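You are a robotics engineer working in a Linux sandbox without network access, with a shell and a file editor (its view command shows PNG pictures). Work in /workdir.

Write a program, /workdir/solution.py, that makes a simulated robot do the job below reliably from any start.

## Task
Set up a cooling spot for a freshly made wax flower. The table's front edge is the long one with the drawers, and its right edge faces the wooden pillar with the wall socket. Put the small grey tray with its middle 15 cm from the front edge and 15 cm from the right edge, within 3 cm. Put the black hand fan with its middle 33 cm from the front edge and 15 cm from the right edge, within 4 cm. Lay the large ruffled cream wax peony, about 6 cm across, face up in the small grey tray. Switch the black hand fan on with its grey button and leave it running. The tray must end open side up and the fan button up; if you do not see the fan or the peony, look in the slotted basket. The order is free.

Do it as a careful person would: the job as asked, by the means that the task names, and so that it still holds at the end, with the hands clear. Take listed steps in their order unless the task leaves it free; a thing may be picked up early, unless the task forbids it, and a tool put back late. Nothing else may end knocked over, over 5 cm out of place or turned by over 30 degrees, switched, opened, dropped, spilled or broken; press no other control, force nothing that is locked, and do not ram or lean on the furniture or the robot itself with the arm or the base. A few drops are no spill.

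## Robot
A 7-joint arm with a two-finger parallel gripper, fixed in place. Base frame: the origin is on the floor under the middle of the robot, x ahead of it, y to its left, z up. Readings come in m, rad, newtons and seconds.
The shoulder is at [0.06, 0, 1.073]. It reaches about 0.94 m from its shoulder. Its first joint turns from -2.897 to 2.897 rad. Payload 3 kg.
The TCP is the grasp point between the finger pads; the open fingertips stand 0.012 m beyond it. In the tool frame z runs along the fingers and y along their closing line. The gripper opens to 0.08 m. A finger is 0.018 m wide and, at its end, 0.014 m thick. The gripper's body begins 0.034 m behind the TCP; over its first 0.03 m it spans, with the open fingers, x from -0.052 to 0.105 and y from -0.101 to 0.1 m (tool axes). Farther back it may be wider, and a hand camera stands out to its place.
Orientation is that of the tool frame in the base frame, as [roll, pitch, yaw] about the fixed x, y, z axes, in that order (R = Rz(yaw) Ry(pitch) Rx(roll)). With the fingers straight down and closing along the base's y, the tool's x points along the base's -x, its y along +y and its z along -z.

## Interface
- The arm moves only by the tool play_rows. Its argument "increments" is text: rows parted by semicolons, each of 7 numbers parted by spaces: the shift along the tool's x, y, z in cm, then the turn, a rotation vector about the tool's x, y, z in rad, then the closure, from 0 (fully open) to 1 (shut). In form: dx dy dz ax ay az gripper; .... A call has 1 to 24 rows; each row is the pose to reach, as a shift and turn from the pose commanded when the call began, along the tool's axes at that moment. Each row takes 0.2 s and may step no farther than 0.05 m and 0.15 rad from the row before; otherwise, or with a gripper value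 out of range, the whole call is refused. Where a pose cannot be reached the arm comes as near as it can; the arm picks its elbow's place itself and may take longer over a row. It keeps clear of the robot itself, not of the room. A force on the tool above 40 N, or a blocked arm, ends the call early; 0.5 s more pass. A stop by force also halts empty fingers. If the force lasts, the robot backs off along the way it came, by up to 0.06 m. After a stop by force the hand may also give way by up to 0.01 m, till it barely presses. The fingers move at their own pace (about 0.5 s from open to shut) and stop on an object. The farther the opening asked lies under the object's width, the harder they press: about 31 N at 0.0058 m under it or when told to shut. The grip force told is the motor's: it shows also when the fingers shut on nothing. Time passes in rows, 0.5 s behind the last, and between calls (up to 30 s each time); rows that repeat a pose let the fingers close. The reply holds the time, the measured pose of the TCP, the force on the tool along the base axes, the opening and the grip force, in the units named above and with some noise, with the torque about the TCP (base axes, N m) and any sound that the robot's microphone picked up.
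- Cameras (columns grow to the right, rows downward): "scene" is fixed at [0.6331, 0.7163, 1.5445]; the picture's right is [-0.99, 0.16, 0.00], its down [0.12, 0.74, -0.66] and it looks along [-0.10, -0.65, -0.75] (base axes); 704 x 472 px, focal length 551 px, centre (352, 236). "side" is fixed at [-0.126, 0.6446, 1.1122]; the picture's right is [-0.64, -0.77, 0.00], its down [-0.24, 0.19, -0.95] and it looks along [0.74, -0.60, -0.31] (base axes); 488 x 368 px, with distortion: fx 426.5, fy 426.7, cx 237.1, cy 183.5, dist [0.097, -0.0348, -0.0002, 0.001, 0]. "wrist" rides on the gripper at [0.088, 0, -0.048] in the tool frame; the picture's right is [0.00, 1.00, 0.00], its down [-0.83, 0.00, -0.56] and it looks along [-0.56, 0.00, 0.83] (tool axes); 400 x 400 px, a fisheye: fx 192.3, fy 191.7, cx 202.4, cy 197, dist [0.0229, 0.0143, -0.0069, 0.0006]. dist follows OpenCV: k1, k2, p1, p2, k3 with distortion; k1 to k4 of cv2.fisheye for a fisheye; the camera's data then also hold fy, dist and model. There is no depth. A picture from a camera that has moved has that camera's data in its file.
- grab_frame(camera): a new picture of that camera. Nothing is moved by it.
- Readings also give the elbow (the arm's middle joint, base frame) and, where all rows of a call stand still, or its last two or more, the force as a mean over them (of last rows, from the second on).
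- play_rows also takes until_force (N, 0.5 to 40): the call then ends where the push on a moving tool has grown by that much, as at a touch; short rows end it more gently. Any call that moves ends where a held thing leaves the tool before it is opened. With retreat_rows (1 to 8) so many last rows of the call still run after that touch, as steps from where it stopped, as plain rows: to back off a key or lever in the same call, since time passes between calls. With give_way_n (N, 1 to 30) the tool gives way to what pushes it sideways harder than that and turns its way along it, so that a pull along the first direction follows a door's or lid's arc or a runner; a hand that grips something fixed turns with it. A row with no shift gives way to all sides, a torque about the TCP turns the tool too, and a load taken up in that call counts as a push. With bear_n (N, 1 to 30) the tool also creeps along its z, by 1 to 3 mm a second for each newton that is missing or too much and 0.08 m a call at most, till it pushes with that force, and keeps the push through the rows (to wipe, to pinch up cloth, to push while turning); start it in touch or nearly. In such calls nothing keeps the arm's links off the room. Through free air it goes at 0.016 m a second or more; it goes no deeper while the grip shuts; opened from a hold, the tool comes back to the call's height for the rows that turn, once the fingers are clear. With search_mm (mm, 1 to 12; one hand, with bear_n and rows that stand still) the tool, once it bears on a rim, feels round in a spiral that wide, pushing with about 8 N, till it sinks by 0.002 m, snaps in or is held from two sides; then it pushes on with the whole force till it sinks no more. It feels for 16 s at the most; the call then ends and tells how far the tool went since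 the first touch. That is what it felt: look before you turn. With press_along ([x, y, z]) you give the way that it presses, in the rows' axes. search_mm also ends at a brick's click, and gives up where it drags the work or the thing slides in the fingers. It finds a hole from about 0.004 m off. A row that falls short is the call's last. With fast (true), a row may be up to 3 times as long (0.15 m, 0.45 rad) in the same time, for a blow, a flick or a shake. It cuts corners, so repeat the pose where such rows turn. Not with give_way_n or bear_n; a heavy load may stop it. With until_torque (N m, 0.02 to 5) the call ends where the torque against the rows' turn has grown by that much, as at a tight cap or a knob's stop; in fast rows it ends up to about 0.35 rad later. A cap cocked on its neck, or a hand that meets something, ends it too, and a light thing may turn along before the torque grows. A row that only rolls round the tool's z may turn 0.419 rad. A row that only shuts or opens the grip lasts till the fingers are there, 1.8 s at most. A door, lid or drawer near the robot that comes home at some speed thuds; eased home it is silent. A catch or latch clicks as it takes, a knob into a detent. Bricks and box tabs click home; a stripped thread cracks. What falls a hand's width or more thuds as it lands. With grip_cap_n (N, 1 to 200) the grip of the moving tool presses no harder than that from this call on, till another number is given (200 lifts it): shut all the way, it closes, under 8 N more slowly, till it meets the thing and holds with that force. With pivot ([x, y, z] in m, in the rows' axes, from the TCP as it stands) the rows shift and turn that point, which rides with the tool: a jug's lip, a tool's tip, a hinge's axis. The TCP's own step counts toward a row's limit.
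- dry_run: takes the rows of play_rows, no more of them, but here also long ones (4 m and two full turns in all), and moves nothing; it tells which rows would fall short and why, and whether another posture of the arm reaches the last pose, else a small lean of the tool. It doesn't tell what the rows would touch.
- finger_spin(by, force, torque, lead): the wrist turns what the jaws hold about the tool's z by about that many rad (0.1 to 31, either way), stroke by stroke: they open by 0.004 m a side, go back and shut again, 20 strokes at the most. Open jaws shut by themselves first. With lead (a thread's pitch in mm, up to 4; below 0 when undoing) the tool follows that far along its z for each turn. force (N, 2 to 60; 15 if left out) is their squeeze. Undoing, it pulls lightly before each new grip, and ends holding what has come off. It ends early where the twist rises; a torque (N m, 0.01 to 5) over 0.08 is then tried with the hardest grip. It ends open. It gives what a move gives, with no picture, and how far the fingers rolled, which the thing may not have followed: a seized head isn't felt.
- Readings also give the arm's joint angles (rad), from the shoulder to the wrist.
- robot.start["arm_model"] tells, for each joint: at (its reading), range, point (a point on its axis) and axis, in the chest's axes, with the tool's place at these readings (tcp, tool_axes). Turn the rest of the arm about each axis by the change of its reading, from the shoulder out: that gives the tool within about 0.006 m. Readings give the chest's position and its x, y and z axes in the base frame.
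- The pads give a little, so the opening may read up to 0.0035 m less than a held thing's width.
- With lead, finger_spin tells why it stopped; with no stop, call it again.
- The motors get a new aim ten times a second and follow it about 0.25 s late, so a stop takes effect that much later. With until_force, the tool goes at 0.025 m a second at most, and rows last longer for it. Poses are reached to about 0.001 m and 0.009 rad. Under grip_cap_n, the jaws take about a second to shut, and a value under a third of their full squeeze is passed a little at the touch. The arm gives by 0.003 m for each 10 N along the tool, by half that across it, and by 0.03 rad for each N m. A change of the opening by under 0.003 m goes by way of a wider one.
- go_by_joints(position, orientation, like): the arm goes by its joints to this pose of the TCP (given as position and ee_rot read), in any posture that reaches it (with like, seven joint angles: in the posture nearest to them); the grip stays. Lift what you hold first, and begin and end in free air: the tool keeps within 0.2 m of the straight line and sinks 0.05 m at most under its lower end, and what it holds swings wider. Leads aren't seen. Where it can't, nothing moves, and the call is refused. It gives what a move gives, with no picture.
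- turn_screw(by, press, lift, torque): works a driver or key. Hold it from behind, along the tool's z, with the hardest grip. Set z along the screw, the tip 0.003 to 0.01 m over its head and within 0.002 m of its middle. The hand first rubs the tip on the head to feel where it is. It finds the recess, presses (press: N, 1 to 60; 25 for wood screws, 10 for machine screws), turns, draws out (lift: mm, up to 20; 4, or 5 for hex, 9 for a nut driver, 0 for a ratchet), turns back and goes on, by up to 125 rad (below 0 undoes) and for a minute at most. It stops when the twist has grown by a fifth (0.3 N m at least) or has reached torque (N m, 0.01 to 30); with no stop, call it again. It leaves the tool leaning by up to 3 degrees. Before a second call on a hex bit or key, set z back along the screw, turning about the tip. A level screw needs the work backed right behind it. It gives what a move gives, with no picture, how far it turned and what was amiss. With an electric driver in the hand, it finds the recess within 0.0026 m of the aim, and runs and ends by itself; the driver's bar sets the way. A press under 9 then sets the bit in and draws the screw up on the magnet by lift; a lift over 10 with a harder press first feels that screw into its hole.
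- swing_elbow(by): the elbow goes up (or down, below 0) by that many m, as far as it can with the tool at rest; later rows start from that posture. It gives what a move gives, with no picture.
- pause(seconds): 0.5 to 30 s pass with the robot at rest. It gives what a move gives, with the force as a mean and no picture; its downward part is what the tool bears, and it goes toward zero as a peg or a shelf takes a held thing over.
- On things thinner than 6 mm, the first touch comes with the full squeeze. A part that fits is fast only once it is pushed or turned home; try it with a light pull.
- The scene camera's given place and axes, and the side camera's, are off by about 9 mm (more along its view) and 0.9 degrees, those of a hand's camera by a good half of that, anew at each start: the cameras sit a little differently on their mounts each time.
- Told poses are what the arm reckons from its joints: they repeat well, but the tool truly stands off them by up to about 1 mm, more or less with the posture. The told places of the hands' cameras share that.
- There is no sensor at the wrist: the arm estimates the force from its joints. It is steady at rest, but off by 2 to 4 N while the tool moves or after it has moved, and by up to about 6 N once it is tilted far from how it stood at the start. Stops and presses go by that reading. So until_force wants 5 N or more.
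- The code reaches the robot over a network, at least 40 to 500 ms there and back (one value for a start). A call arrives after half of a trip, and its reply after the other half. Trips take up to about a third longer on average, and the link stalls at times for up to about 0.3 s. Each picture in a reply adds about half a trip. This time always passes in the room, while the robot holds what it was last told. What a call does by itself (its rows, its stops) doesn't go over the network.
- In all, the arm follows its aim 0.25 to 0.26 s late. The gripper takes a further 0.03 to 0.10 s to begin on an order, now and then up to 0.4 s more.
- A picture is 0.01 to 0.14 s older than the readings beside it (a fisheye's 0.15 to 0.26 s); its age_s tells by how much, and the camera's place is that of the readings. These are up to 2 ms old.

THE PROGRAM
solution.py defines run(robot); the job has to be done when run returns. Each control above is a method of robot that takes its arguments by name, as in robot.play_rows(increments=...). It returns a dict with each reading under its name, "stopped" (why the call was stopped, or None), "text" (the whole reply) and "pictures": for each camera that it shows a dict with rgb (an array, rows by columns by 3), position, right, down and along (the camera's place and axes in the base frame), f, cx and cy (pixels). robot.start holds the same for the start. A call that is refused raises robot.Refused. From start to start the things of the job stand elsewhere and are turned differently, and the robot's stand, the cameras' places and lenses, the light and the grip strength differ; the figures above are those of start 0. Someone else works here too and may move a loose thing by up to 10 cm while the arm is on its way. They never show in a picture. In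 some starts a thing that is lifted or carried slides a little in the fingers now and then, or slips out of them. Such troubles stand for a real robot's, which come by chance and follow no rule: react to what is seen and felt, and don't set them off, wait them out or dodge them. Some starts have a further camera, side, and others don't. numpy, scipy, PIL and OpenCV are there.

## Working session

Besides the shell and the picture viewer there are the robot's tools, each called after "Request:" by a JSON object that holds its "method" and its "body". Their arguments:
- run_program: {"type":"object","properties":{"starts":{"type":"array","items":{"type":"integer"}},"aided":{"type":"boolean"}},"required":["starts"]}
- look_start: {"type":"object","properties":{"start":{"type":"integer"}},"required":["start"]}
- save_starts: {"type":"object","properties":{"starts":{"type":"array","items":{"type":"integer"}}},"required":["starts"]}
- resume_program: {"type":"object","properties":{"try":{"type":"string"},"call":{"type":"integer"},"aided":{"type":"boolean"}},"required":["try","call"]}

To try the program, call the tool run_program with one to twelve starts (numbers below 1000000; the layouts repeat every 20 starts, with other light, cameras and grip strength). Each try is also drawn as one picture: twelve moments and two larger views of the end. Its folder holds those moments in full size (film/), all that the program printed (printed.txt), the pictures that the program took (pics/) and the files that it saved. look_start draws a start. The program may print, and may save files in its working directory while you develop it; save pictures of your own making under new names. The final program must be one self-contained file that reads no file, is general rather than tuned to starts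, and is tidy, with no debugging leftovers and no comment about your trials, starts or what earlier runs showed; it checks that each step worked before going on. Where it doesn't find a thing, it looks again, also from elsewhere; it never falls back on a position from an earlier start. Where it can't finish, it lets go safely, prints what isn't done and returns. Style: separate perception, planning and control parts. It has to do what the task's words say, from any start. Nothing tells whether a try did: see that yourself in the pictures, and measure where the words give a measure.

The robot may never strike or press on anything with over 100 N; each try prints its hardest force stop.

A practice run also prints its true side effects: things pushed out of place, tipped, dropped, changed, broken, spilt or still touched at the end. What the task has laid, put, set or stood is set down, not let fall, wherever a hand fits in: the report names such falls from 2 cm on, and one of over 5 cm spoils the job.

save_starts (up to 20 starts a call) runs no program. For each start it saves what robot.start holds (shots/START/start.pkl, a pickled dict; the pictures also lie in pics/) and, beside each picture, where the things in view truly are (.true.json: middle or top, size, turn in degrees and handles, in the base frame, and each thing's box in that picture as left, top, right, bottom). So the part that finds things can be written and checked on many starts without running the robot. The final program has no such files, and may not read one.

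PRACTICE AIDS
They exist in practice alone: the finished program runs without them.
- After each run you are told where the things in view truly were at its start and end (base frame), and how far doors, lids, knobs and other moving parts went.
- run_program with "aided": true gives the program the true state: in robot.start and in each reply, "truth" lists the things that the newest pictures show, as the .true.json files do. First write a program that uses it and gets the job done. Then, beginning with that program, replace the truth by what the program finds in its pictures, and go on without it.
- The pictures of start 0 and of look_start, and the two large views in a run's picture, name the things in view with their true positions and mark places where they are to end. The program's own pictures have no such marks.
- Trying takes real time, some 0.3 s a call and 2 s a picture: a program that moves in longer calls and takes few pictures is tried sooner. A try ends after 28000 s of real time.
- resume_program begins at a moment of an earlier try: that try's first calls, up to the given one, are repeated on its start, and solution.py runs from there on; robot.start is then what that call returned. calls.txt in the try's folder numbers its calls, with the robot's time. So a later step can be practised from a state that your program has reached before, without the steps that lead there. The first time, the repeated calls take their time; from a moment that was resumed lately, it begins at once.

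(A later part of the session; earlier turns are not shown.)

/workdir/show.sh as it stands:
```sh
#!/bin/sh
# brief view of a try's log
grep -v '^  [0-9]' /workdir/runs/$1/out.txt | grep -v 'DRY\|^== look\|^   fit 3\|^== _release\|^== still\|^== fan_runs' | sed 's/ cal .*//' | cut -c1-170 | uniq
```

```bash
cd /workdir && cat src/p4_job.py
```

```text
# ======================================================================================
# The job
# ======================================================================================

class Scout:
    """Carries the hand's camera about and keeps the picture of the world up to date."""

    # Hand poses over the table's corner. They differ in all three angles, for the calibration.
    SURVEY = [(0.22, 0.25, 0.24, 0.0, 0.0, 0.35), (0.3, 0.22, 0.2, 0.3, 0.35, -0.4),
              (0.26, 0.14, 0.22, 1.2, 0.0, 0.3), (0.32, 0.22, 0.2, 1.7, -0.3, -0.45),
              (0.26, 0.28, 0.2, 2.7, 0.3, -0.2), (0.36, 0.15, 0.2, 3.1, 0.0, -0.45)]
    EYE_OFFSETS = [(0, 0.05, 0.17), (-0.06, 0, 0.16), (0, -0.05, 0.17)]
    SEARCH_SPOTS = [(0.46, 0.14, 0.06), (0.2, 0.14, 0.06), (0.2, 0.4, 0.06), (0.46, 0.4, 0.06),
                    (0.36, 0.2, 0.04)]
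    MOST_LOOKS = 12

    def __init__(self, robot, arm):
        self.robot, self.arm = robot, arm
        self.calibration, self.reach = Calibration(), Reach(robot.start)
        self.load = None
        self.world = World(self._find_table())
        self.plan = Planner(self.world, self.reach, arm.reaches)

    def go(self, pose, **options):
        self.arm.move(*self.plan.route(self.arm.pose, pose, self.arm.gap, self.load), **options)

    def stand_back(self):
        """Take the hand to an easy pose from which it sees the whole cooling spot."""
        table = self.world.table
        self.go(self.plan.pose_at(table.to_base([0.24, 0.08, 0.2]), table.yaw + np.pi / 2, -0.25), settle=3)

    def snap(self):
        parts = np.split(finger_points(self.arm.gap), 2) + ([] if self.load is None else [self.load])
        picture = self.robot.grab_frame(camera="wrist")["pictures"]["wrist"]
        view = View(picture, [self.arm.tool.to_base(part) for part in parts])
        self.calibration.correct([view])
        return view

    def _find_table(self):
        """Look until the view from over the table's corner bears out where it was taken to be."""
        views, last = [View(self.robot.start["pictures"]["scene"])], None
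        for turn in (1.0, -2.0, 0.5, 1.0, -0.5, 0.0):
            views.append(self.snap())
            table, pose = find_table(views), self.arm.pose
            if table and last and np.linalg.norm(last.step_to(table) * [1, 1, 1, 0, 0, 0.3]) < 0.06:
                return table
            if table:
                over = table.to_base([0.16, 0.14, PARTITION_HEIGHT + 0.05])
                pose = np.r_[over, self.reach.unwound(over, table.yaw), 0, -0.2]
            else:
                pose = pose + [0, 0, 0.03, turn, 0, 0]
            self.arm.move(pose, settle=2)
            last = table
        raise Lost("the table was not found")

    def _views_from(self, poses):
        views = []
        for pose in poses:
            self.go(pose, settle=3)
            views.append(self.snap())
        self.calibration.learn(views)
        self.calibration.correct(views)
        return views

    def _look(self, point):
        return self._views_from(self.plan.view(point, offset, self.arm.pose) for offset in self.EYE_OFFSETS)

    def survey(self):
        """Calibrate the hand's camera, measure the table and the basket, and sight the other things."""
        world = self.world
        poses = [self.plan.pose_at(world.table.to_base([x, y, z]), world.table.yaw + yaw, lean, roll)
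                 for x, y, z, yaw, roll, lean in self.SURVEY]
        views = self._views_from(filter(self.reach.allows, poses))
        world.table = refine_table(views, world.table)
        for name, finder in FINDERS.items():
            world.things[name] = finder.best(views[-3:], world.table)[1]
        self.locate("basket")
        self.calibration.correct(views)
        world.table = refine_table(views, world.table)
        if table_quality(views, [world.table] * len(views)) < 0.15:
            raise Lost("the table's edges were not confirmed")

    def locate(self, name):
        """Measure a thing from close by. If it is not where it was, look all over the table."""
        world, visited = self.world, []
        frame = world.things[name]
        spots = [sight_point(name, frame), *world.table.to_base(self.SEARCH_SPOTS)]
        while spots and len(visited) < self.MOST_LOOKS:
            visited.append(spots.pop(0))
            views = self._look(visited[-1])
            quality, frame = FINDERS[name].find(views, world.table, frame)
            apart = np.linalg.norm(visited - sight_point(name, frame), axis=1)
            if not world.has_room_for(name, frame):
                continue
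            if quality > 1 and apart[-1] < 0.05:
                world.things[name] = frame
                world.note_clutter(find_clutter(views, world.table, world.things))
                return frame
            if quality > 1 or (quality > 0.75 and apart.min() > 0.04):
                spots.insert(0, sight_point(name, frame))
        raise Lost(f"the {name} was not found")

    def still_there(self, name):
        return FINDERS[name].confirms(self.snap(), self.world.things[name])

    def fan_runs(self):
        fan = self.world.things["fan"]
        self.go(self.plan.view(fan.to_base(HEAD_TOP), 0.09 * UP, self.arm.pose))
        views = []
        for wait in (2.0, *np.linspace(0.5, 0.8, 7)):
            self.robot.pause(seconds=wait)
            views.append(self.snap())
        clicked_on = self.arm.clicks % 2
        return rotor_flicker(views, fan) > (0.009 if clicked_on else 0.018)


class Job:
    """The steps of the task. Each one looks first and acts only if something is left to do."""

    ATTEMPTS, ROUNDS = 6, 4

    def __init__(self, robot):
        self.robot, self.arm = robot, Arm(robot)
        self.scout = Scout(robot, self.arm)
        self.world, self.plan = self.scout.world, self.scout.plan
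        self.grip, self.doubted = None, None
        self.not_set_down = set()
        self.presses = 0

    def run(self, done):
        """Go round the steps until a whole round finds nothing to do. Note in `done` what is."""
        self.scout.survey()
        for _ in range(self.ROUNDS):
            attempts = []
            for goal, step in zip(done, (self.place_tray, self.place_fan, self.place_peony, self.start_fan)):
                done[goal] = False
                attempts.append(self._achieve(step))
                done[goal] = attempts[-1] < self.ATTEMPTS
            self.scout.stand_back()
            if not any(attempts) and all(map(self.scout.still_there, ("tray", "fan", "peony"))):
                return

    def _achieve(self, step):
        """Repeat a step until it finds its goal met; give the number of attempts that this took."""
        for attempt in range(self.ATTEMPTS):
            try:
                if step():
                    return attempt
            except (Trouble, self.robot.Refused) as trouble:
                print(f"{step.__name__}: {trouble}")
                self.let_go()
                self.scout.stand_back()
        return self.ATTEMPTS

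    def place_tray(self):
        goal, tray = self.world.table.to_base(TRAY_GOAL), self.scout.locate("tray")
        return self._settle("tray", goal, level_distance(tray.origin, goal) < 0.015)

    def place_fan(self):
        goal, fan = self.world.table.to_base(FAN_GOAL), self.scout.locate("fan")
        return self._settle("fan", goal, level_distance(fan.origin, goal) < 0.02 and fan.tilt < 0.08)

    def place_peony(self):
        peony, tray = self.scout.locate("peony"), self.world.things["tray"]
        x, y, z = tray.to_local(peony.origin)
        lies_right = abs(x) < 0.024 and abs(y) < 0.009 and z < TRAY_FLOOR + 0.004 and peony.tilt < 0.1
        return self._settle("peony", tray.to_base(TRAY_FLOOR * UP), lies_right)

    def _settle(self, name, goal, lies_right):
        """Whether the thing was set down and lies right. If not, it is taken to its goal."""
        if lies_right and name not in self.not_set_down:
            return True
        self._pick(name)
        self._set_down(goal)
        return False

    def start_fan(self):
        if self.presses > 1:
            self.robot.pause(seconds=30)  # a rotor that was switched off takes this long to stop
        if self.scout.locate("fan").tilt > 0.15:
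            raise Trouble("the fan does not lie flat")
        if self.scout.fan_runs():
            return True
        self._press_button()
        return False

    def _check_place(self, name):
        """Make sure that a thing was not moved since it was measured, unless that was just settled."""
        place = self.world.things[name].origin
        settled = self.doubted is not None and level_distance(place, self.doubted) < 0.003
        if not settled and not self.scout.still_there(name):
            self.doubted = place
            return False
        return True

    def _pick(self, name):
        arm, grip = self.arm, self.plan.grip(name, self.arm.pose)
        arm.set_gap(grip.gap)
        self.scout.go(grip.way[0], settle=3)
        if not self._check_place(name):
            raise Trouble(f"the {name} is no longer seen where it was")
        self.grip = grip
        self.plan.failed_poses.append(grip.way[-1])
        arm.move(grip.way[1], step=0.015)
        arm.feel(*grip.way[2:])
        if np.linalg.norm(arm.pose[:3] - grip.way[-1][:3]) > 0.006:
            raise Trouble(f"the fingers met something on their way to the {name}")
        arm.set_gap(0, grip.squeeze)
        if not grip.holds(arm.gap):
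            raise Trouble(f"the fingers missed the {name}")
        self.plan.failed_poses.pop()
        self.not_set_down.add(name)
        self.scout.load = grip.held.to_base(SHAPES[name])
        lift = 0.02
        if self.world.in_basket(self.world.things.pop(name).origin):
            lowest = arm.tool.to_base(self.scout.load)[:, 2].min()
            lift = max(lift, TABLE_HEIGHT + BASKET_SIZE[2] + 0.015 - lowest)
        arm.move(shifted(arm.pose, lift * UP), step=0.008)

    def _set_down(self, goal):
        """Rest the held thing on the goal. If it cannot be stood upright, right it on a free spot."""
        arm, grip = self.arm, self.grip
        pose, tilt = self.plan.set_down(grip, goal, arm.pose)
        if tilt > 0.3:
            pose, _ = self.plan.set_down(grip, self.plan.free_spot(), arm.pose)
        self.scout.go(shifted(pose, 0.018 * UP), step=0.025, settle=3)
        if not grip.holds(arm.gap):
            raise Trouble(f"the {grip.name} slipped")
        if grip.name == "peony" and tilt <= 0.3 and not self._check_place("tray"):
            self._set_down(self.scout.locate("tray").to_base(TRAY_FLOOR * UP))
            return
        for force in (5, 7):
            if arm.pose[2] > pose[2] + 0.003 and grip.holds(arm.gap):
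                arm.feel(shifted(pose, -0.005 * (tilt < 0.8) * UP), step=0.0012, force=force)
        if tilt <= 0.3 and grip.holds(arm.gap):
            self.not_set_down.discard(grip.name)
        self._release()

    def _release(self):
        arm, grip = self.arm, self.grip
        if self.scout.load is not None:
            self.world.note_released(grip.name, arm.tool @ grip.held)
        if grip and arm.gap > 0.001:
            arm.set_gap(min(arm.gap + 0.01, grip.gap))
        self.grip = self.scout.load = None
        arm.follow([shifted(arm.pose, 0.06 * UP)], 0.012)
        arm.set_gap(FULL_GAP)

    def let_go(self):
        """Lower what is still held until it rests, then draw the hand back."""
        arm = self.arm
        if self.scout.load is not None:
            arm.set_gap(0, self.grip.squeeze)
            if arm.gap > 0.001:
                arm.feel(shifted(arm.pose, (TABLE_HEIGHT - arm.pose[2]) * UP))
        if self.grip or arm.pose[2] < TABLE_HEIGHT + 0.1:
            self._release()

    def _press_button(self):
        arm, touch = self.arm, self.plan.press(self.arm.pose)
        self.scout.go(shifted(touch, 0.08 * UP), settle=3)
        if not self._check_place("fan"):
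            raise Trouble("the fan is no longer seen where it was")
        arm.set_gap(0)
        arm.move(shifted(touch, 0.008 * UP), step=0.012)
        self.presses += 1
        arm.feel(shifted(touch, -0.008 * UP), step=0.001, force=min(5 + 2 * self.presses, 12))
        arm.move(shifted(touch, 0.08 * UP), step=0.02)
        arm.set_gap(FULL_GAP)


def run(robot):
    goals = ("the tray in its place", "the fan in its place", "the peony in the tray", "the fan running")
    done = dict.fromkeys(goals, False)
    try:
        Job(robot).run(done)
    except (Lost, Trouble, robot.Refused) as reason:
        print(f"Stopped: {reason}")
    undone = [goal for goal in goals if not done[goal]]
    print("Not done: " + "; ".join(undone) if undone else "All done.")
```

```bash
cd /workdir && cat src/p0_head.py src/p2_plan.py src/p3_ctrl.py
```

```text
"""Set up a cooling spot: place the tray and the hand fan, lay the peony in the tray, start the fan.

Parts: sizes and geometry, perception, planning, control, and the job that ties them together.
Lengths are in metres and angles in radians, in the base frame unless said otherwise.
"""
import itertools

import cv2
import numpy as np
from scipy import ndimage
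from scipy.optimize import least_squares
from scipy.spatial.transform import Rotation

# ======================================================================================
# Sizes and geometry
# ======================================================================================

# The table's frame stands on its front right corner: x runs away from the front edge,
# y away from the right edge.
TABLE_HEIGHT = 0.76
PARTITION_X, PARTITION_THICKNESS, PARTITION_HEIGHT = 0.573, 0.018, 0.24
TRAY_GOAL, FAN_GOAL = (0.15, 0.15, 0.0), (0.33, 0.15, 0.0)
WORK_AREA, CELL, CLUTTER_HEIGHT = (PARTITION_X, 0.65), 0.003, 0.04
CELLS = np.moveaxis(np.mgrid[:WORK_AREA[0]:CELL, :WORK_AREA[1]:CELL, :1], 0, -1)[:, :, 0]

# A thing's frame stands under its middle, with x along its length.
BASKET_SIZE, BASKET_CORNER, BASKET_WALL = (0.246, 0.134, 0.07), 0.02, 0.004
BASKET_FILL = 0.06
TRAY_SIZE, TRAY_CORNER, TRAY_WALL, TRAY_FLOOR = (0.098, 0.066, 0.0115), 0.008, 0.005, 0.003
PEONY_RADIUS, PEONY_BASE_RADIUS, PEONY_HEIGHT, PEONY_WIDEST_AT = 0.023, 0.015, 0.028, 0.007
HEAD_X, HEAD_RADIUS, HEAD_HEIGHT = 0.0503, 0.0275, 0.047
HANDLE_END, HANDLE_WIDTH, HANDLE_HEIGHT = -0.078, 0.031, 0.021
HUB_RADIUS, GRILLE_RADIUS = 0.0112, 0.0228
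HEAD_MIDDLE, HEAD_TOP = np.array([[HEAD_X, 0, HEAD_HEIGHT / 2], [HEAD_X, 0, HEAD_HEIGHT]])
PANEL_MIDDLE, PANEL_SIZE = (-0.0256, 0.0, HANDLE_HEIGHT), (0.0903, 0.0204)
BUTTON = (0.0053, 0.0, 0.022)

FULL_GAP, FINGERTIP, FINGER_THICKNESS, FINGER_WIDTH = 0.08, 0.012, 0.014, 0.018
UP = np.array([0.0, 0.0, 1.0])
FINGERS_DOWN = np.diag([-1.0, 1.0, -1.0])


class Trouble(Exception):
    """A step did not work out, but may be tried again."""


class Lost(Exception):
    """A thing was not found, so the hand cannot safely go on working."""


class Frame:
    """A place and a set of axes."""

    def __init__(self, origin, axes):
        self.origin, self.axes = np.array(origin, float), np.array(axes, float)

    @classmethod
    def level(cls, origin, yaw=0.0):
        return cls(origin, Rotation.from_euler("z", yaw).as_matrix())

    @property
    def yaw(self):
        return np.arctan2(self.axes[1, 0], self.axes[0, 0])

    @property
    def tilt(self):
        return np.arccos(np.clip(self.axes[2, 2], -1, 1))

    def to_base(self, points):
        return np.asarray(points) @ self.axes.T + self.origin

    def to_local(self, points):
        return (np.asarray(points) - self.origin) @ self.axes

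    def inverse(self):
        return Frame(-self.origin @ self.axes, self.axes.T)

    def moved(self, step):
        """This frame after a shift and a turn (six numbers) along its own axes."""
        return self @ Frame(step[:3], Rotation.from_rotvec(step[3:]).as_matrix())

    def step_to(self, other):
        turn = Rotation.from_matrix(self.axes.T @ other.axes).as_rotvec()
        return np.r_[self.to_local(other.origin), turn]

    def __matmul__(self, other):
        return Frame(self.to_base(other.origin), self.axes @ other.axes)


def score(option):
    """The figure by which an option is ranked: its first entry."""
    return option[0]


def wrap(angle):
    return (angle + np.pi) % (2 * np.pi) - np.pi


def angles(first, last, step):
    """A range given in degrees, both ends included."""
    return np.radians(np.arange(first, last + 1, step))


def unit(vectors):
    return vectors / (np.linalg.norm(vectors, axis=-1, keepdims=True) + 1e-12)


def level_distance(a, b):
    return float(np.hypot(a[0] - b[0], a[1] - b[1]))


def tool_frame(pose):
    """The frame of a hand pose [x, y, z, yaw, roll, lean].

    With all angles zero the fingers point down; a positive lean lowers the hand's camera.
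    """
    turn = Rotation.from_euler("ZXY", [pose[3], pose[4], -pose[5]])
    return Frame(pose[:3], turn.as_matrix() @ FINGERS_DOWN)


def hand_pose(frame, near_yaw):
    yaw, roll, pitch = Rotation.from_matrix(frame.axes @ FINGERS_DOWN).as_euler("ZXY")
    return np.r_[frame.origin, near_yaw + wrap(yaw - near_yaw), roll, -pitch]


def shifted(pose, shift):
    return pose + np.r_[shift, 0.0, 0.0, 0.0]


def subdivided(start, way, shift, turn):
    """Poses along the way that lie no more than `shift` and `turn` apart."""
    poses = []
    for a, b in zip([start, *way], way):
        count = int(max(np.linalg.norm((b - a)[:3]) / shift, np.linalg.norm((b - a)[3:]) / turn)) + 1
        poses += list(np.linspace(a, b, count + 1)[1:])
    return poses


def ring_points(middle, radius, count=30):
    turns = np.linspace(0, 2 * np.pi, count, endpoint=False)
    return middle + radius * np.c_[np.cos(turns), np.sin(turns), np.zeros(count)]


def box_points(low, high, spacing=0.006):
    """Points on the faces of a box."""
    axes = [np.linspace(a, b, int(np.ceil((b - a) / spacing)) + 1) for a, b in zip(low, high)]
    grid = np.stack(np.meshgrid(*axes), -1).reshape(-1, 3)
    return grid[(np.isclose(grid, low) | np.isclose(grid, high)).any(1)]


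def box_distance(points, low, high):
    beyond = np.maximum(np.asarray(low) - points, points - np.asarray(high))
    return np.linalg.norm(np.maximum(beyond, 0), axis=-1) + np.minimum(beyond.max(-1), 0)


def outline_distance(points, size, corner):
    """Level distance from a rounded rectangle, negative inside."""
    half = np.array(size[:2]) / 2 - corner
    return box_distance(points[..., :2], -half, half) - corner


def column_distance(beside, above):
    return (np.hypot(np.maximum(beside, 0), np.maximum(above, 0))
            + np.minimum(np.maximum(beside, above), 0))


CAMERA_MOUNT = Frame([0.088, 0, -0.048], [[0, -0.828, -0.561], [1, 0, 0], [0, -0.561, 0.828]])
HAND_BODY = np.vstack([
    box_points((-0.018, -0.096, -0.045), (0.018, 0.096, -0.034)),
    box_points((-0.022, -0.101, -0.075), (0.022, 0.101, -0.045), 0.015),
    box_points((-0.032, -0.104, -0.115), (0.032, 0.104, -0.075), 0.02),
    box_points((-0.052, -0.017, -0.1), (-0.03, 0.017, -0.045), 0.01),
    box_points((-0.055, -0.055, -0.27), (0.055, 0.055, -0.11), 0.03),
    CAMERA_MOUNT.to_base(box_points((-0.013, -0.013, -0.027), (0.013, 0.013, -0.002))),
])
SHAPES = {
    "basket": box_points((-0.5, -0.5, 0), (0.5, 0.5, 1), 1) * BASKET_SIZE,
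    "tray": box_points((-0.5, -0.5, 0), (0.5, 0.5, 1), 0.2) * TRAY_SIZE,
    "fan": np.vstack([
        box_points((HANDLE_END, -HANDLE_WIDTH / 2, 0), (HEAD_X, HANDLE_WIDTH / 2, HANDLE_HEIGHT)),
        *[ring_points((HEAD_X, 0, z), HEAD_RADIUS) for z in (0, HEAD_HEIGHT / 2, HEAD_HEIGHT)]]),
    "peony": np.vstack([ring_points(z * UP, radius) for z, radius in (
        (0, PEONY_BASE_RADIUS), (PEONY_WIDEST_AT, PEONY_RADIUS), (0.02, 0.0175), (PEONY_HEIGHT, 0.007))]),
}
FINGER = np.vstack([
    box_points((-FINGER_WIDTH / 2, 0, -0.005), (FINGER_WIDTH / 2, FINGER_THICKNESS, FINGERTIP), 0.004),
    box_points((-0.01, 0.012, -0.015), (0.01, 0.02, -0.014)),
    box_points((-0.011, 0.012, -0.034), (0.011, 0.026, -0.023)),
])


def finger_points(gap):
    finger = FINGER + [0, gap / 2, 0]
    return np.vstack([finger, finger * [1, -1, 1]])


# ======================================================================================
# Planning
# ======================================================================================

class World:
    """What is known of the table and the things on it."""

    def __init__(self, table):
        self.table = table
        self.things = {}
        self.clutter = np.zeros(CELLS.shape[:2], bool)
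        self.clutter_distance = np.ones(CELLS.shape[:2])

    def note_clutter(self, marks):
        off_the_edges = CELLS[..., :2].min(-1) > 0.02
        self.clutter = np.where(np.isnan(marks), self.clutter, marks > 0) & off_the_edges
        if self.clutter.any():
            self.clutter_distance = ndimage.distance_transform_edt(~self.clutter) * CELL

    def note_released(self, name, frame):
        """Take a thing to have come to rest under where the hand last had it."""
        height = TABLE_HEIGHT + (BASKET_FILL - 0.01) * self.in_basket(frame.origin)
        self.things[name] = Frame.level([*frame.origin[:2], height], frame.yaw)

    def has_room_for(self, name, frame):
        """Whether a thing can really be there: neither under the table top, nor high over it."""
        return -0.015 < frame.to_base(SHAPES[name])[:, 2].min() - TABLE_HEIGHT < 0.1

    def floor_under(self, point):
        in_tray = outline_distance(self.things["tray"].to_local(point), TRAY_SIZE, TRAY_CORNER) < 0
        return TABLE_HEIGHT + TRAY_FLOOR * in_tray

    def in_basket(self, point):
        basket = self.things.get("basket")
        return basket is not None and outline_distance(
            basket.to_local(point), BASKET_SIZE, BASKET_CORNER) < 0

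    def clearance(self, points, ignore=()):
        """The least distance of the points from all known obstacles."""
        on_table = self.table.to_local(points)
        found = [box_distance(on_table, (PARTITION_X, -0.01, -0.1),
                              (PARTITION_X + 0.2, 2.0, PARTITION_HEIGHT))]
        beside = ndimage.map_coordinates(self.clutter_distance, on_table[:, :2].T / CELL, order=1, cval=1)
        found.append(column_distance(beside, on_table[:, 2] - CLUTTER_HEIGHT))
        if "table" not in ignore:
            found.append(on_table[:, 2])
        for name, frame in self.things.items():
            if name not in ignore:
                found += self._distances(name, frame.to_local(points), "fill" not in ignore)
        return min(distances.min() for distances in found)

    @staticmethod
    def _distances(name, points, filled):
        x, y, z = points.T
        if name == "fan":
            return [column_distance(np.hypot(x - HEAD_X, y) - HEAD_RADIUS, np.maximum(-z, z - HEAD_HEIGHT)),
                    box_distance(points, (HANDLE_END, -HANDLE_WIDTH / 2, 0),
                                 (HEAD_X, HANDLE_WIDTH / 2, BUTTON[2]))]
        if name == "peony":
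            return [column_distance(np.hypot(x, y) - PEONY_RADIUS, np.maximum(-z, z - PEONY_HEIGHT))]
        size, corner, wall, floor = {"basket": (BASKET_SIZE, BASKET_CORNER, BASKET_WALL, BASKET_FILL),
                                     "tray": (TRAY_SIZE, TRAY_CORNER, TRAY_WALL, TRAY_FLOOR)}[name]
        beside = outline_distance(points, size, corner)
        walls = column_distance(np.maximum(beside, -wall - beside), z - size[2])
        return [walls, column_distance(beside, z - floor)] if filled else [walls]


class Reach:
    """Which hand poses the arm can take."""

    def __init__(self, start):
        model = start["arm_model"]
        joints = np.array(model["point"])
        chest = Frame(start["chest position"], np.transpose(start["chest axes"]))
        self.shoulder = chest.to_base(joints[1])
        self.length = np.linalg.norm(joints[3] - joints[1]) + np.linalg.norm(joints[5] - joints[3])
        wrist = np.array(model["tcp"]) - joints[5]
        self.wrist_behind = abs(wrist @ model["axis"][6])
        self.wrist_aside = np.sqrt(wrist @ wrist - self.wrist_behind ** 2)
        self.middle_twist = np.mean(model["range"][6])

    def _wrist(self, pose):
        """The wrist's distance from the shoulder, along the fingers and across them."""
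        along = tool_frame(pose).axes[:, 2]
        out = pose[:3] - self.wrist_behind * along - self.shoulder
        return out @ along, np.linalg.norm(np.cross(out, along)) - self.wrist_aside

    def spare(self, pose):
        """How far the arm is from being stretched out."""
        return self.length - np.hypot(*self._wrist(pose))

    def strain(self, pose):
        """How far the wrist has to bend back from an easy posture."""
        along, across = self._wrist(pose)
        bend = np.arctan2(across, along) - np.arccos(min(np.hypot(along, across) / self.length, 1))
        return max(0.0, 0.2 - bend)

    def easy_yaw(self, point):
        """The hand's yaw that leaves the last joint in the middle of its range."""
        out = point[:3] - self.shoulder
        return np.arctan2(out[1], out[0]) - self.middle_twist

    def unwound(self, point, yaw):
        return self.easy_yaw(point) + wrap(yaw - self.easy_yaw(point))

    def allows(self, pose):
        return self.spare(pose) > 0.005 and abs(pose[3] - self.easy_yaw(pose)) < 2.3


class Grip:
    """The poses that lead from above a thing to its grip, the jaws' settings, and `held`, the
    thing's frame in the tool's once it is gripped."""

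    def __init__(self, name, way, held, gap, widths, squeeze):
        self.name, self.way, self.held = name, way, held
        self.gap, self.widths, self.squeeze = gap, widths, squeeze

    def holds(self, gap):
        return self.widths[0] < gap < self.widths[1]


def seated(pose, thing, middle):
    """A round thing's frame in the tool's, once the jaws have centred it and squared it up."""
    held = tool_frame(pose).inverse() @ thing
    axis = held.axes[:, 2]
    axes = Rotation.align_vectors([axis * [1, 0, 1]], [axis])[0].as_matrix() @ held.axes
    return Frame(held.to_base(middle) * [1, 0, 1] - axes @ middle, axes)


def tilt_left(held):
    """How much of a held thing's tilt the hand cannot take out by leaning over the table."""
    lean = hand_pose(held.inverse(), 0)[5]
    return max(0.0, lean - 0.65, -1.0 - lean)


def sight_point(name, frame):
    """The point at which the camera aims to measure a thing: the middle of its top."""
    shape = frame.to_base(SHAPES[name])
    return np.r_[shape.mean(0)[:2], np.clip(shape[:, 2].max() - 0.015, TABLE_HEIGHT + 0.02, TABLE_HEIGHT + 0.07)]


def tip_drop(lean):
    """How far the lowest corner of a finger stands under the TCP."""
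    return FINGERTIP * np.cos(lean) + FINGER_WIDTH / 2 * abs(np.sin(lean))


def head_holds(fan):
    """Tool frames from above that put the jaws across the fan's head, each with a cost."""
    frames, middle = [fan] if fan.tilt > 0.1 else [], (HEAD_MIDDLE + HEAD_TOP) / 2
    if fan.tilt < 0.4:
        frames.append(Frame.level(fan.to_base(middle), fan.yaw) @ Frame.level(-middle))
    for frame, turn, lean in itertools.product(frames, angles(0, 350, 10), angles(-180, 176, 4)):
        if (frame @ tool_frame([0, 0, 0, turn, 0, lean])).tilt < 2.1:
            continue
        heights = [BUTTON[2] + 0.004 + tip_drop(lean)] if abs(lean) < 1.2 else [0.014, 0.035, 0.039, 0.044]
        for height, short in itertools.product(heights, (0, 0.007)):
            tool = frame @ tool_frame([HEAD_X, 0, height, turn, 0, lean]) @ Frame.level(-short * UP)
            yield np.cos(turn) ** 2 + 200 * short + 50 * abs(height - HEAD_MIDDLE[2]), tool


class Planner:
    """Chooses hand poses and routes that the arm reaches and that keep clear of the room."""

    def __init__(self, world, reach, arm_reaches):
        self.world, self.reach, self.arm_reaches = world, reach, arm_reaches
        self.failed_poses = []

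    def body_margin(self, pose, ignore=()):
        return self.world.clearance(tool_frame(pose).to_base(HAND_BODY), ignore)

    def finger_margin(self, pose, gap, ignore=()):
        return self.world.clearance(tool_frame(pose).to_base(finger_points(gap)), ("fill", "table", *ignore))

    def jaw_margin(self, pose, gap, name):
        """How far other things stay from the space through which the jaws shut on this one."""
        swept = box_points((-FINGER_WIDTH / 2, -gap / 2, FINGERTIP), (FINGER_WIDTH / 2, gap / 2, FINGERTIP), 0.003)
        return self.world.clearance(tool_frame(pose).to_base(swept), ("fill", "table", name))

    def pose_at(self, point, yaw, lean=0.0, roll=0.0):
        return np.r_[point, self.reach.unwound(point, yaw), roll, lean]

    def _comfort_cost(self, pose, start, margin):
        """Low for a roomy pose in easy reach that needs little turning and has not failed before."""
        repeats = sum(np.exp(-np.linalg.norm((pose - failed) * [40, 40, 40, 3, 3, 3]))
                      for failed in self.failed_poses)
        return (300 * max(0.0, 0.012 - margin) + 60 * max(0.0, 0.03 - self.reach.spare(pose)) + 2 * repeats
                + 0.5 * abs(pose[5]) + 0.2 * abs(pose[3] - start[3]) + self.reach.strain(pose))

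    def _best(self, options, what):
        """Of rows of a cost, a pose and further notes, the cheapest whose pose the arm reaches."""
        for option in sorted(options, key=score)[:25]:
            if self.arm_reaches(option[1]):
                return option[1:] if len(option) > 2 else option[1]
        raise Trouble(f"no clear way to {what}")

    def route(self, start, goal, gap, load=None):
        """Poses that lead to the goal. A `load`, given as points in tool axes, is carried low."""
        table = self.world.table
        points = np.vstack([HAND_BODY, finger_points(gap)] + ([] if load is None else [load]))

        def margin(pose):
            return self.world.clearance(tool_frame(pose).to_base(points))

        def clear_height(pose):
            wanted = min([0.018] + [room - 0.002 + 0.15 * level_distance(pose, end) for end, room in ends])
            while (lacking := wanted - margin(pose)) > 0:
                pose = shifted(pose, (lacking + 0.002) * UP)
            return pose[2]

        def drawn_back(pose, distance):
            excess = table.to_local(pose[:3])[0] - PARTITION_X + distance
            return shifted(pose, -max(0.0, excess) * table.axes[:, 0])

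        ends, ways = [(start, margin(start)), (goal, margin(goal))], []
        for distance in (0, 0.15, 0.22):
            corners = [drawn_back(start, distance), drawn_back(goal, distance), goal]
            poses = np.array([start, *subdivided(start, corners, 0.012, 0.06)])
            if load is not None:
                poses[1:-1, 2] = min(start[2], goal[2])
            heights = np.array([clear_height(pose) for pose in poses])
            apart = abs(np.subtract.outer(*[np.arange(len(poses))] * 2))
            poses[:, 2] = (heights - 0.012 * np.maximum(apart - 1, 0)).max(1)
            if min(map(self.reach.spare, poses)) > min(0.0, self.reach.spare(start) - 0.005):
                ways.append(np.array([start, *poses[:-1:2], poses[-1], goal]))
        if not ways:
            raise Trouble("no clear way to get there")
        return list(min(ways, key=lambda way: abs(np.diff(way[:, :3], axis=0) * [1, 1, 2]).sum())[1:])

    def view(self, point, offset, start):
        """A pose in which the hand's camera looks down at the point, from an offset in table axes."""
        table, options = self.world.table, []
        for back, turn, lean in itertools.product((0, 0.03, 0.06, 0.1, 0.15), angles(0, 330, 30),
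                                                  (0, -0.25, -0.5)):
            eye = point + table.axes @ np.subtract(offset, [back, 0, 0])
            pose = self.pose_at(eye, table.yaw + turn, lean)
            pose[:3] -= tool_frame(pose).axes @ CAMERA_MOUNT.origin
            ray = unit((tool_frame(pose) @ CAMERA_MOUNT).to_local(point))
            off_middle = np.arccos(ray @ unit(np.array([0, -0.3, 1])))
            cost = 6 * back + off_middle + 0.25 * abs(pose[3] - start[3]) + self.reach.strain(pose)
            if off_middle < 0.5 and self.reach.allows(pose) and self.body_margin(pose) > 0.03:
                if self.world.clearance(tool_frame(pose).to_base(finger_points(FULL_GAP))) > 0.02:
                    options.append((cost, pose))
        return self._best(options, "look there")

    def grip(self, name, start):
        plan = {"tray": self._tray_grip, "fan": self._fan_grip, "peony": self._peony_grip}[name]
        return plan(self.world.things[name], start)

    def _tray_grip(self, tray, start):
        """Across the tray's width or, where a finger has no room beside it, on one of its walls."""
        length, width, _ = TRAY_SIZE
        holds = [(30 * abs(x), x, 0, 0, width) for x in (0, -0.012, 0.012, -0.024, 0.024)]
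        for side in (-0.5, 0.5):
            holds += [(2.0, 0, side * (width - TRAY_WALL), 0, TRAY_WALL),
                      (2.5, side * (length - TRAY_WALL), 0, np.pi / 2, TRAY_WALL)]
        options = []
        for (cost, x, y, yaw, span), turn, lean in itertools.product(holds, (0, np.pi), (0, -0.25)):
            pose = self.pose_at(tray.to_base([x, y, 0.004 + tip_drop(lean)]), tray.yaw + yaw + turn, lean)
            margin = min(self.body_margin(pose), self.finger_margin(pose, span + 0.012, ["tray"]) + 0.003)
            if margin > 0.004 and self.reach.allows(pose):
                options.append((cost + self._comfort_cost(pose, start, margin + 0.004), pose, span))
        pose, span = self._best(options, "grip the tray")
        return Grip("tray", [shifted(pose, 0.07 * UP), shifted(pose, 0.03 * UP), pose],
                    tool_frame(pose).inverse() @ tray, span + 0.012, (span - 0.004, span + 0.004), 20)

    def _fan_grip(self, fan, start):
        """Across the fan's head, as far as may be from its front, so that it can be laid button up."""
        options = []
        for (cost, tool), gap in itertools.product(head_holds(fan), (0.074, 0.066)):
            pose = hand_pose(tool, self.reach.easy_yaw(tool.origin))
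            if not self.reach.allows(pose) or (body := self.body_margin(pose)) < 0.003:
                continue
            rise = unit(UP - tool.axes[2, 1] * tool.axes[:, 1])
            fingers = min(self.finger_margin(shifted(pose, back * rise), gap) for back in (0, 0.012, 0.024))
            if fingers > 0.002 and self.jaw_margin(pose, gap, "fan") > 0:
                held = seated(pose, fan, (HEAD_MIDDLE + HEAD_TOP) / 2)
                cost += self._comfort_cost(pose, start, min(body, fingers + 0.008)) + 30 * tilt_left(held)
                options.append((cost - 60 * gap, pose, rise, held, gap))
        pose, rise, held, gap = self._best(options, "grip the fan")
        near = shifted(pose, 0.028 * rise)
        return Grip("fan", [shifted(near, 0.037 * UP), near, pose], held, gap, (0.046, 0.06), 200)

    def _peony_grip(self, peony, start):
        """Across the peony's widest part. Where a finger has no room, it first nudges the peony aside."""
        widest, face_down = peony.to_base(PEONY_WIDEST_AT * UP), peony.tilt > np.pi / 2
        options, gap, deepest = [], 0.062, widest[2] - self.world.floor_under(widest) - 0.0015
        for depth in np.minimum((0.01, 0.006) if face_down else (0.0065, 0.002, -0.003), deepest):
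            for turn, lean in itertools.product(angles(0, 345, 15), angles(-42, 36, 6)):
                middle = self.pose_at(widest + (tip_drop(lean) - depth) * UP, self.world.table.yaw + turn, lean)
                pose = self._with_room_for_fingers(middle, gap) if self.reach.allows(middle) else None
                if pose is not None and (margin := self.body_margin(pose, ["peony"])) > 0.003:
                    cost = self._comfort_cost(pose, start, margin) + 40 * level_distance(pose, middle)
                    held = seated(middle, peony, PEONY_WIDEST_AT * UP)
                    options.append((cost + 30 * tilt_left(held), pose, middle, held))
            if options:
                break
        pose, middle, held = self._best(options, "grip the peony")
        way = [shifted(middle, 0.075 * UP), shifted(middle, 0.035 * UP)]
        if level_distance(middle, pose) > 0.003:
            over = next((rise for rise in np.outer(np.arange(0, 0.024, 0.002), UP)
                         if self.finger_margin(shifted(middle, rise), gap, ["peony"]) > 0.002), 0.024 * UP)
            beyond = 0.009 * unit(pose[:3] - middle[:3])
            way += [shifted(middle, over), shifted(pose, over + beyond), shifted(pose, over)]
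        return Grip("peony", way + [pose], held, gap, (0.025, 0.052), 15)

    def _with_room_for_fingers(self, middle, gap):
        """The nearest pose along the jaws' line in which both fingers have room, or None."""
        for nudge in sorted(np.arange(-8, 9) * 0.003, key=abs):
            pose = shifted(middle, nudge * tool_frame(middle).axes[:, 1])
            if min(self.finger_margin(pose, gap, ["peony"]), self.jaw_margin(pose, gap, "peony")) > 0.004:
                return pose
        return None

    def free_spot(self):
        """The roomiest place near the table's corner."""
        spots = self.world.table.to_base(box_points((0.09, 0.09, 0), (0.33, 0.3, 0), 0.02))
        return max(spots, key=lambda spot: self.world.clearance(spot[None], ["table"]))

    def set_down(self, grip, goal, start):
        """The pose that rests the held thing on the goal, as near to upright as the hand can lean."""
        name, table, options = grip.name, self.world.table, []
        roll, upright_lean = hand_pose(grip.held.inverse(), 0)[4:]
        ignore = ["table", "tray"] if name == "peony" else ["table"]
        for turn in angles(0, 350, 10):
            for tilt in np.arange(0, abs(upright_lean) + 0.01, 0.04):
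                pose = self.pose_at(goal, table.yaw + turn, upright_lean - np.sign(upright_lean) * tilt, roll)
                shape = (tool_frame(pose) @ grip.held).to_base(SHAPES[name])
                room_to_topple = np.clip(0.1 * (tilt - 0.8), 0, 0.02)
                middle = (shape.min(0) + shape.max(0)) / 2 if tilt else (tool_frame(pose) @ grip.held).origin
                shift = goal - [*middle[:2], shape[:, 2].min() - room_to_topple]
                pose = shifted(pose, shift)
                margin, room = self.body_margin(pose), self.world.clearance(shape + shift, ignore)
                if min(margin, room) > 0.003 and self.reach.allows(pose):
                    cost = self._comfort_cost(pose, start, margin) + 20 * max(0.0, 0.05 - room) + 30 * tilt
                    if name == "peony" and not tilt:
                        cost += 4 * abs(np.cos(pose[3] - self.world.things["tray"].yaw))
                    options.append((cost, pose, tilt))
                    break
        return self._best(options, f"set the {name} down")

    def press(self, start):
        """The pose in which the shut fingertips just touch the fan's button."""
        fan, options = self.world.things["fan"], []
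        point = fan.to_base(np.add(BUTTON, [-0.002, 0, FINGERTIP]))
        for turn in (0, np.pi):
            pose = self.pose_at(point, fan.yaw + turn)
            margin = self.body_margin(pose)
            if margin > 0.003 and self.reach.allows(pose):
                options.append((self._comfort_cost(pose, start, margin) + turn / 3, pose))
        return self._best(options, "press the button")


# ======================================================================================
# Control
# ======================================================================================

class Arm:
    """Straight moves and grips by way of play_rows."""

    MAX_ROWS, MAX_TURN = 24, 0.12

    def __init__(self, robot):
        self.robot = robot
        self.reading = robot.start
        self.aim = self.tool
        joints = self.reading["joint angles"]
        self.yaw = joints[0] + joints[2] - joints[4] - joints[6]
        self.asked_gap = min(self.gap, FULL_GAP)
        self.clicks = 0

    @property
    def tool(self):
        turn = Rotation.from_euler("xyz", self.reading["ee_rot"])
        return Frame(self.reading["position"], turn.as_matrix())

    @property
    def pose(self):
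        return hand_pose(self.aim, self.yaw)

    @property
    def gap(self):
        return self.reading["finger_gap"]

    def _rows(self, poses):
        closure = 1 - self.asked_gap / FULL_GAP
        steps = [self.aim.step_to(tool_frame(pose)) * [100, 100, 100, 1, 1, 1] for pose in poses]
        return ";".join(" ".join(f"{value:.4f}" for value in (*step, closure)) for step in steps)

    def reaches(self, pose):
        rows = self._rows(np.linspace(self.pose, pose, 13)[1:])
        return "short by" not in self.robot.dry_run(increments=rows)["text"]

    def _play(self, poses, **options):
        self.reading = self.robot.play_rows(increments=self._rows(poses), **options)
        self.clicks += "click" in str(self.reading.get("heard", ""))
        tool = self.tool
        errors = [tool_frame(pose).step_to(tool) for pose in poses]
        if self.reading["stopped"] or np.linalg.norm(errors[-1][:3]) > 0.008:
            self.aim = tool
            self.yaw = poses[np.argmin(np.linalg.norm(errors, axis=1))][3]
            return self.reading["stopped"] or "the arm fell short"
        self.aim, self.yaw = tool_frame(poses[-1]).moved(errors[-1] / 2), poses[-1][3]
        return None

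    def follow(self, way, step, settle=0, **options):
        """Go through the poses at `step` per row; give the reason if the move ended early."""
        poses = subdivided(self.pose, way, step, self.MAX_TURN) + [way[-1]] * settle
        for part in np.array_split(poses, -(-len(poses) // self.MAX_ROWS)):
            stopped = self._play(part, **options)
            if stopped:
                return stopped
        return None

    def move(self, *way, step=0.035, settle=0):
        stopped = self.follow(way, step, settle)
        if stopped:
            raise Trouble(stopped)

    def feel(self, *way, step=0.002, force=6):
        """Move slowly; give the reason if a touch or anything else ended the move."""
        return self.follow(way, step, until_force=force)

    def set_gap(self, gap, squeeze=200):
        self.asked_gap = float(np.clip(gap, 0, FULL_GAP))
        self._play([self.pose] * 3, grip_cap_n=squeeze)
```

```bash
cd /workdir && cat dev/drop.py dev/wrap.py; ./show.sh 016_start48 | head -90
```

```text
# dev: open the jaws on the way, to practise recovery
DROP={'fan':[(0.02,0.13)]*3,'peony':[(0.0,0.25)]*2}
_go=Scout.go; _rng=[]
def _dropgo(s,pose,**o):
    name=None if s.load is None else [n for n in SHAPES if len(SHAPES[n])==len(s.load)][0]
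    if not DROP.get(name) or s.arm.pose[2]<0.84: return _go(s,pose,**o)
    if not _rng: _rng.append(np.random.default_rng(int(s.robot.start['pictures']['scene']['rgb'].sum())))
    d=_rng[0].uniform(*DROP[name].pop()); arm=s.arm; p0=arm.pose
    poses=subdivided(p0,s.plan.route(p0,pose,arm.gap,s.load),o.get('step',0.025),0.12)
    k=next((i for i,p in enumerate(poses) if level_distance(p,p0)>d),len(poses)-1); poses=poses[:k+3]
    while len(poses)>22: arm._play(poses[:10]); poses=poses[10:]
    rows=arm._rows(poses[:-3]); arm.asked_gap=arm.gap+0.005; rows=(rows+';' if rows else '')+arm._rows(poses[-3:]); arm.asked_gap=0
    arm.reading=s.robot.play_rows(increments=rows); arm.aim=arm.tool; arm.yaw=poses[-1][3]
    _p('DROPPED',name,round(d,3),s.world.table.to_local(poses[-3:][0][:3])); raise Trouble('dev drop')
Scout.go=_dropgo


# ---------------- dev logging ----------------
import pickle, time, sys, io, contextlib, traceback
np.set_printoptions(precision=3,suppress=True,linewidth=200)
_NAMES={'small weighing tray':'tray','black hand fan':'fan','large wax peony':'peony'}
_OFFS={'tray':90,'fan':180,'peony':0}
_L=[]; _T={}; _F=open('out.txt','w'); _tag=['']
def _p(*a): print(*a,file=_F,flush=True)
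def _up(r):
    for t in r.get('truth',[]):
        if t['name'] in _NAMES and 'centre' in t:
            n=_NAMES[t['name']]
            if n in _T and (np.linalg.norm(np.subtract(_T[n]['centre'],t['centre']))>0.003): _p('TRUTH',n,_T[n]['centre'],'->',t['centre'],t['yaw'],t['tilt'])
            _T[n]=t
def _wrap(cls,name,before=None,after=None):
    f=getattr(cls,name) if cls else globals()[name]
    def g(*a,**k):
        if before: before(*a,**k)
        r=f(*a,**k)
        if after: after(r,*a,**k)
        return r
    g.__name__=name
    if cls: setattr(cls,name,g)
    else: globals()[name]=g
def _tagger(t):
    def b(s,*a,**k): _tag[0]=' '.join([t]+[x for x in a if isinstance(x,str)]); _p('==',_tag[0])
    return b
def _played(r,s,poses,**k):
    l=s.reading; _p('  %.1f'%l['time_s'],poses[-1],'err',((np.array(l['position'])-poses[-1][:3])*1000).round(1),l['force'],l['finger_gap'],l['grasp_force'],l['joint angles'],l.get('heard',''),(r or '')[:100])
def _snapped(v,s):
    r=s.robot._last; _up(r); _L.append(dict(pictures=r['pictures'],reading={k:x for k,x in s.arm.reading.items() if k not in('truth','pictures')},tag=_tag[0],T=dict(_T),load=s.load,err=s.calibration.error.copy()))
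def _located(f,s,n):
    _L[-1]['found']=(f.origin,f.axes); _L[-1]['table']=(s.world.table.origin,s.world.table.axes); _L[-1]['clutter']=s.world.clutter
    _p('LOC',n,s.world.table.to_local(f.origin),'yaw %.0f tilt %.0f'%(np.degrees(f.yaw-s.world.table.yaw),np.degrees(f.tilt)),'err',((f.origin-[*_T[n]['centre'][:2],_T[n]['foot_top_z'][0]])*1000).round(1) if n in _T else '',_T[n]['tilt'] if n in _T else '','cal',(s.calibration.error*1000).round(1))
for _n in ('_find_table','still_there','fan_runs'): _wrap(Scout,_n,_tagger(_n))
_wrap(Scout,'survey',_tagger('survey'),lambda r,s:_p('TABLE',s.world.table.origin,np.degrees(s.world.table.yaw)))
_wrap(Scout,'locate',_tagger('look'),_located)
for _n in ('_pick','_set_down','_release','let_go','_press_button'): _wrap(Job,_n,_tagger(_n))
_wrap(Arm,'_play',None,_played); _wrap(Scout,'snap',None,_snapped)
_wrap(None,'rotor_flicker',None,lambda r,*a:_p('FLICKER',r))
_wrap(Finder,'_fit',None,lambda r,s,v,f,sp:(len(v)>1 or _tag[0].startswith('still')) and _p('   fit',len(v),'%.2f'%r[0],'moved %.1f'%(1000*level_distance(r[1].origin,f.origin))))
_run=run
class _Spy:
    def __init__(s,r): s._r=r
    def __getattr__(s,n): return getattr(s._r,n)
    def grab_frame(s,**k): s._last=s._r.grab_frame(**k); return s._last
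def run(robot):
    _up(robot.start); t=time.process_time()
    try: _run(_Spy(robot))
    finally:
        _p('CPU',time.process_time()-t); pickle.dump(dict(start=robot.start,log=_L),open('log.pkl','wb'))
def _dry(s,**k):
    r=s._r.dry_run(**k)
    if 'row' in str(r.get('would fall short'))[:4]: _p('   DRY',r['text'][:200])
    return r
_Spy.dry_run=_dry
_wrap(Planner,'set_down',None,lambda r,*a:_p('   SETDOWN',r[0],'tilt %.0f'%np.degrees(r[1])))
import builtins
def print(*a,**k):
    if k: return builtins.print(*a,**k)
    _p('PRINT',*a)
    if str(a[0]).startswith(('All','Not','Stopped')): builtins.print(*a)
== _find_table
== survey
LOC basket [0.5   0.155 0.   ] yaw 90 tilt 0 err  
TABLE [0.331 0.107 0.76 ] 0.18016647578883127
LOC tray [0.221 0.301 0.   ] yaw 161 tilt 0 err [-0.6  0.6  0. ] 0
== _pick tray
   fit 1 0.60 moved 0.3
== _set_down
   SETDOWN [0.48  0.257 0.776 2.796 0.    0.   ] tilt 0
TRUTH tray [0.552, 0.408, 0.766] -> [0.482, 0.257, 0.766] -109.0 0
LOC tray [0.15  0.151 0.   ] yaw 160 tilt 0 err [-1.1  0.7  0. ] 0
LOC fan [0.52  0.184 0.048] yaw 77 tilt 0 err [-1.   0.6  0.3] 0
== _pick fan
   fit 1 0.55 moved 0.7
PRINT place_fan: stopped in row 5: the held thing left the tool; the commanded pose is now the measured one
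== let_go
LOC fan [0.52  0.184 0.048] yaw 76 tilt 0 err [-0.6  0.6 -0.1] 0
== _pick fan
   fit 1 0.55 moved 0.6
== _set_down
   SETDOWN [ 0.693  0.296  0.8    2.447  0.    -0.909] tilt 0
DROPPED fan 0.077 [0.458 0.214 0.13 ]
PRINT place_fan: dev drop
== let_go
TRUTH fan [0.851, 0.292, 0.831] -> [0.787, 0.281, 0.85] -100.0 7
LOC fan [0.454 0.172 0.067] yaw 80 tilt 7 err [-3.  -1.4  8.9] 7
== _pick fan
   fit 1 0.50 moved 0.9
== _set_down
   SETDOWN [ 0.669  0.307  0.801  2.97   0.    -0.419] tilt 0
DROPPED fan 0.105 [0.358 0.203 0.092]
PRINT place_fan: dev drop
== let_go
TRUTH fan [0.787, 0.281, 0.85] -> [0.684, 0.233, 0.783] -100.0 0
LOC fan [ 0.352  0.126 -0.001] yaw 80 tilt 1 err [-1.2  1.2 -0.7] 0
== _pick fan
   fit 1 0.39 moved 1.1
== _set_down
   SETDOWN [ 0.669  0.307  0.798  2.97   0.    -0.019] tilt 0
TRUTH fan [0.684, 0.233, 0.783] -> [0.661, 0.258, 0.783] -100.0 0
LOC fan [ 0.33   0.151 -0.   ] yaw 80 tilt 1 err [-0.7  0.6 -0. ] 0
LOC peony [0.518 0.073 0.05 ] yaw 0 tilt 0 err [-0.   1.8 -1.2] 0
== _pick peony
   fit 1 0.29 moved 3.2
PRINT place_peony: stopped in row 5: the held thing left the tool; the commanded pose is now the measured one
== let_go
TRUTH peony [0.849, 0.179, 0.826] -> [0.862, 0.191, 0.826] -79.0 0
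LOC peony [0.531 0.085 0.051] yaw -0 tilt 0 err [0.1 2.  0.3] 0
== _pick peony
   fit 1 0.33 moved 1.5
== _set_down
   SETDOWN [0.481 0.258 0.778 1.225 0.    0.314] tilt 0
DROPPED peony 0.111 [0.404 0.107 0.104]
PRINT place_peony: dev drop
== let_go
TRUTH peony [0.862, 0.191, 0.826] -> [0.701, 0.238, 0.773] -161.0 166
LOC peony [0.369 0.135 0.027] yaw -153 tilt 170 err [-1.6  5.3 33.8] 166
== _pick peony
   fit 1 0.31 moved 5.4
PRINT place_peony: the fingers met something on their way to the peony
== let_go
LOC peony [0.369 0.135 0.027] yaw 180 tilt 169 err [-1.6  5.2 34.1] 166
== _pick peony
   fit 1 0.32 moved 4.3
PRINT place_peony: the fingers met something on their way to the peony
== let_go
LOC peony [0.369 0.135 0.027] yaw 180 tilt 169 err [-1.5  5.  34.1] 166
== _pick peony
   fit 1 0.31 moved 3.7
PRINT place_peony: the fingers met something on their way to the peony
== let_go
LOC peony [0.369 0.135 0.027] yaw 180 tilt 169 err [-1.4  4.8 34.1] 166
== _pick peony
   fit 1 0.32 moved 4.4
PRINT place_peony: the fingers met something on their way to the peony
== let_go
LOC fan [ 0.33   0.152 -0.   ] yaw 80 tilt 0 err [-0.6  0.7 -0. ] 0
FLICKER 0.0006134868629571818
== _press_button
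   fit 1 0.57 moved 0.4
LOC fan [ 0.33   0.152 -0.   ] yaw 80 tilt 0 err [-0.4  0.7 -0.1] 0
FLICKER 0.06331413355116607
LOC tray [0.151 0.15  0.   ] yaw 160 tilt 0 err [-0.8  0.3  0. ] 0
LOC fan [ 0.33   0.152 -0.   ] yaw 80 tilt 0 err [-0.4  0.7 -0. ] 0
LOC peony [0.37  0.134 0.027] yaw 179 tilt 169 err [-2.   5.3 34.2] 166
== _pick peony
   fit 1 0.31 moved 5.6
== _set_down
   SETDOWN [ 0.486  0.264  0.804  0.876  0.    -1.337] tilt 73
   SETDOWN [ 0.428  0.404  0.801 -0.52   0.    -1.297] tilt 76
```

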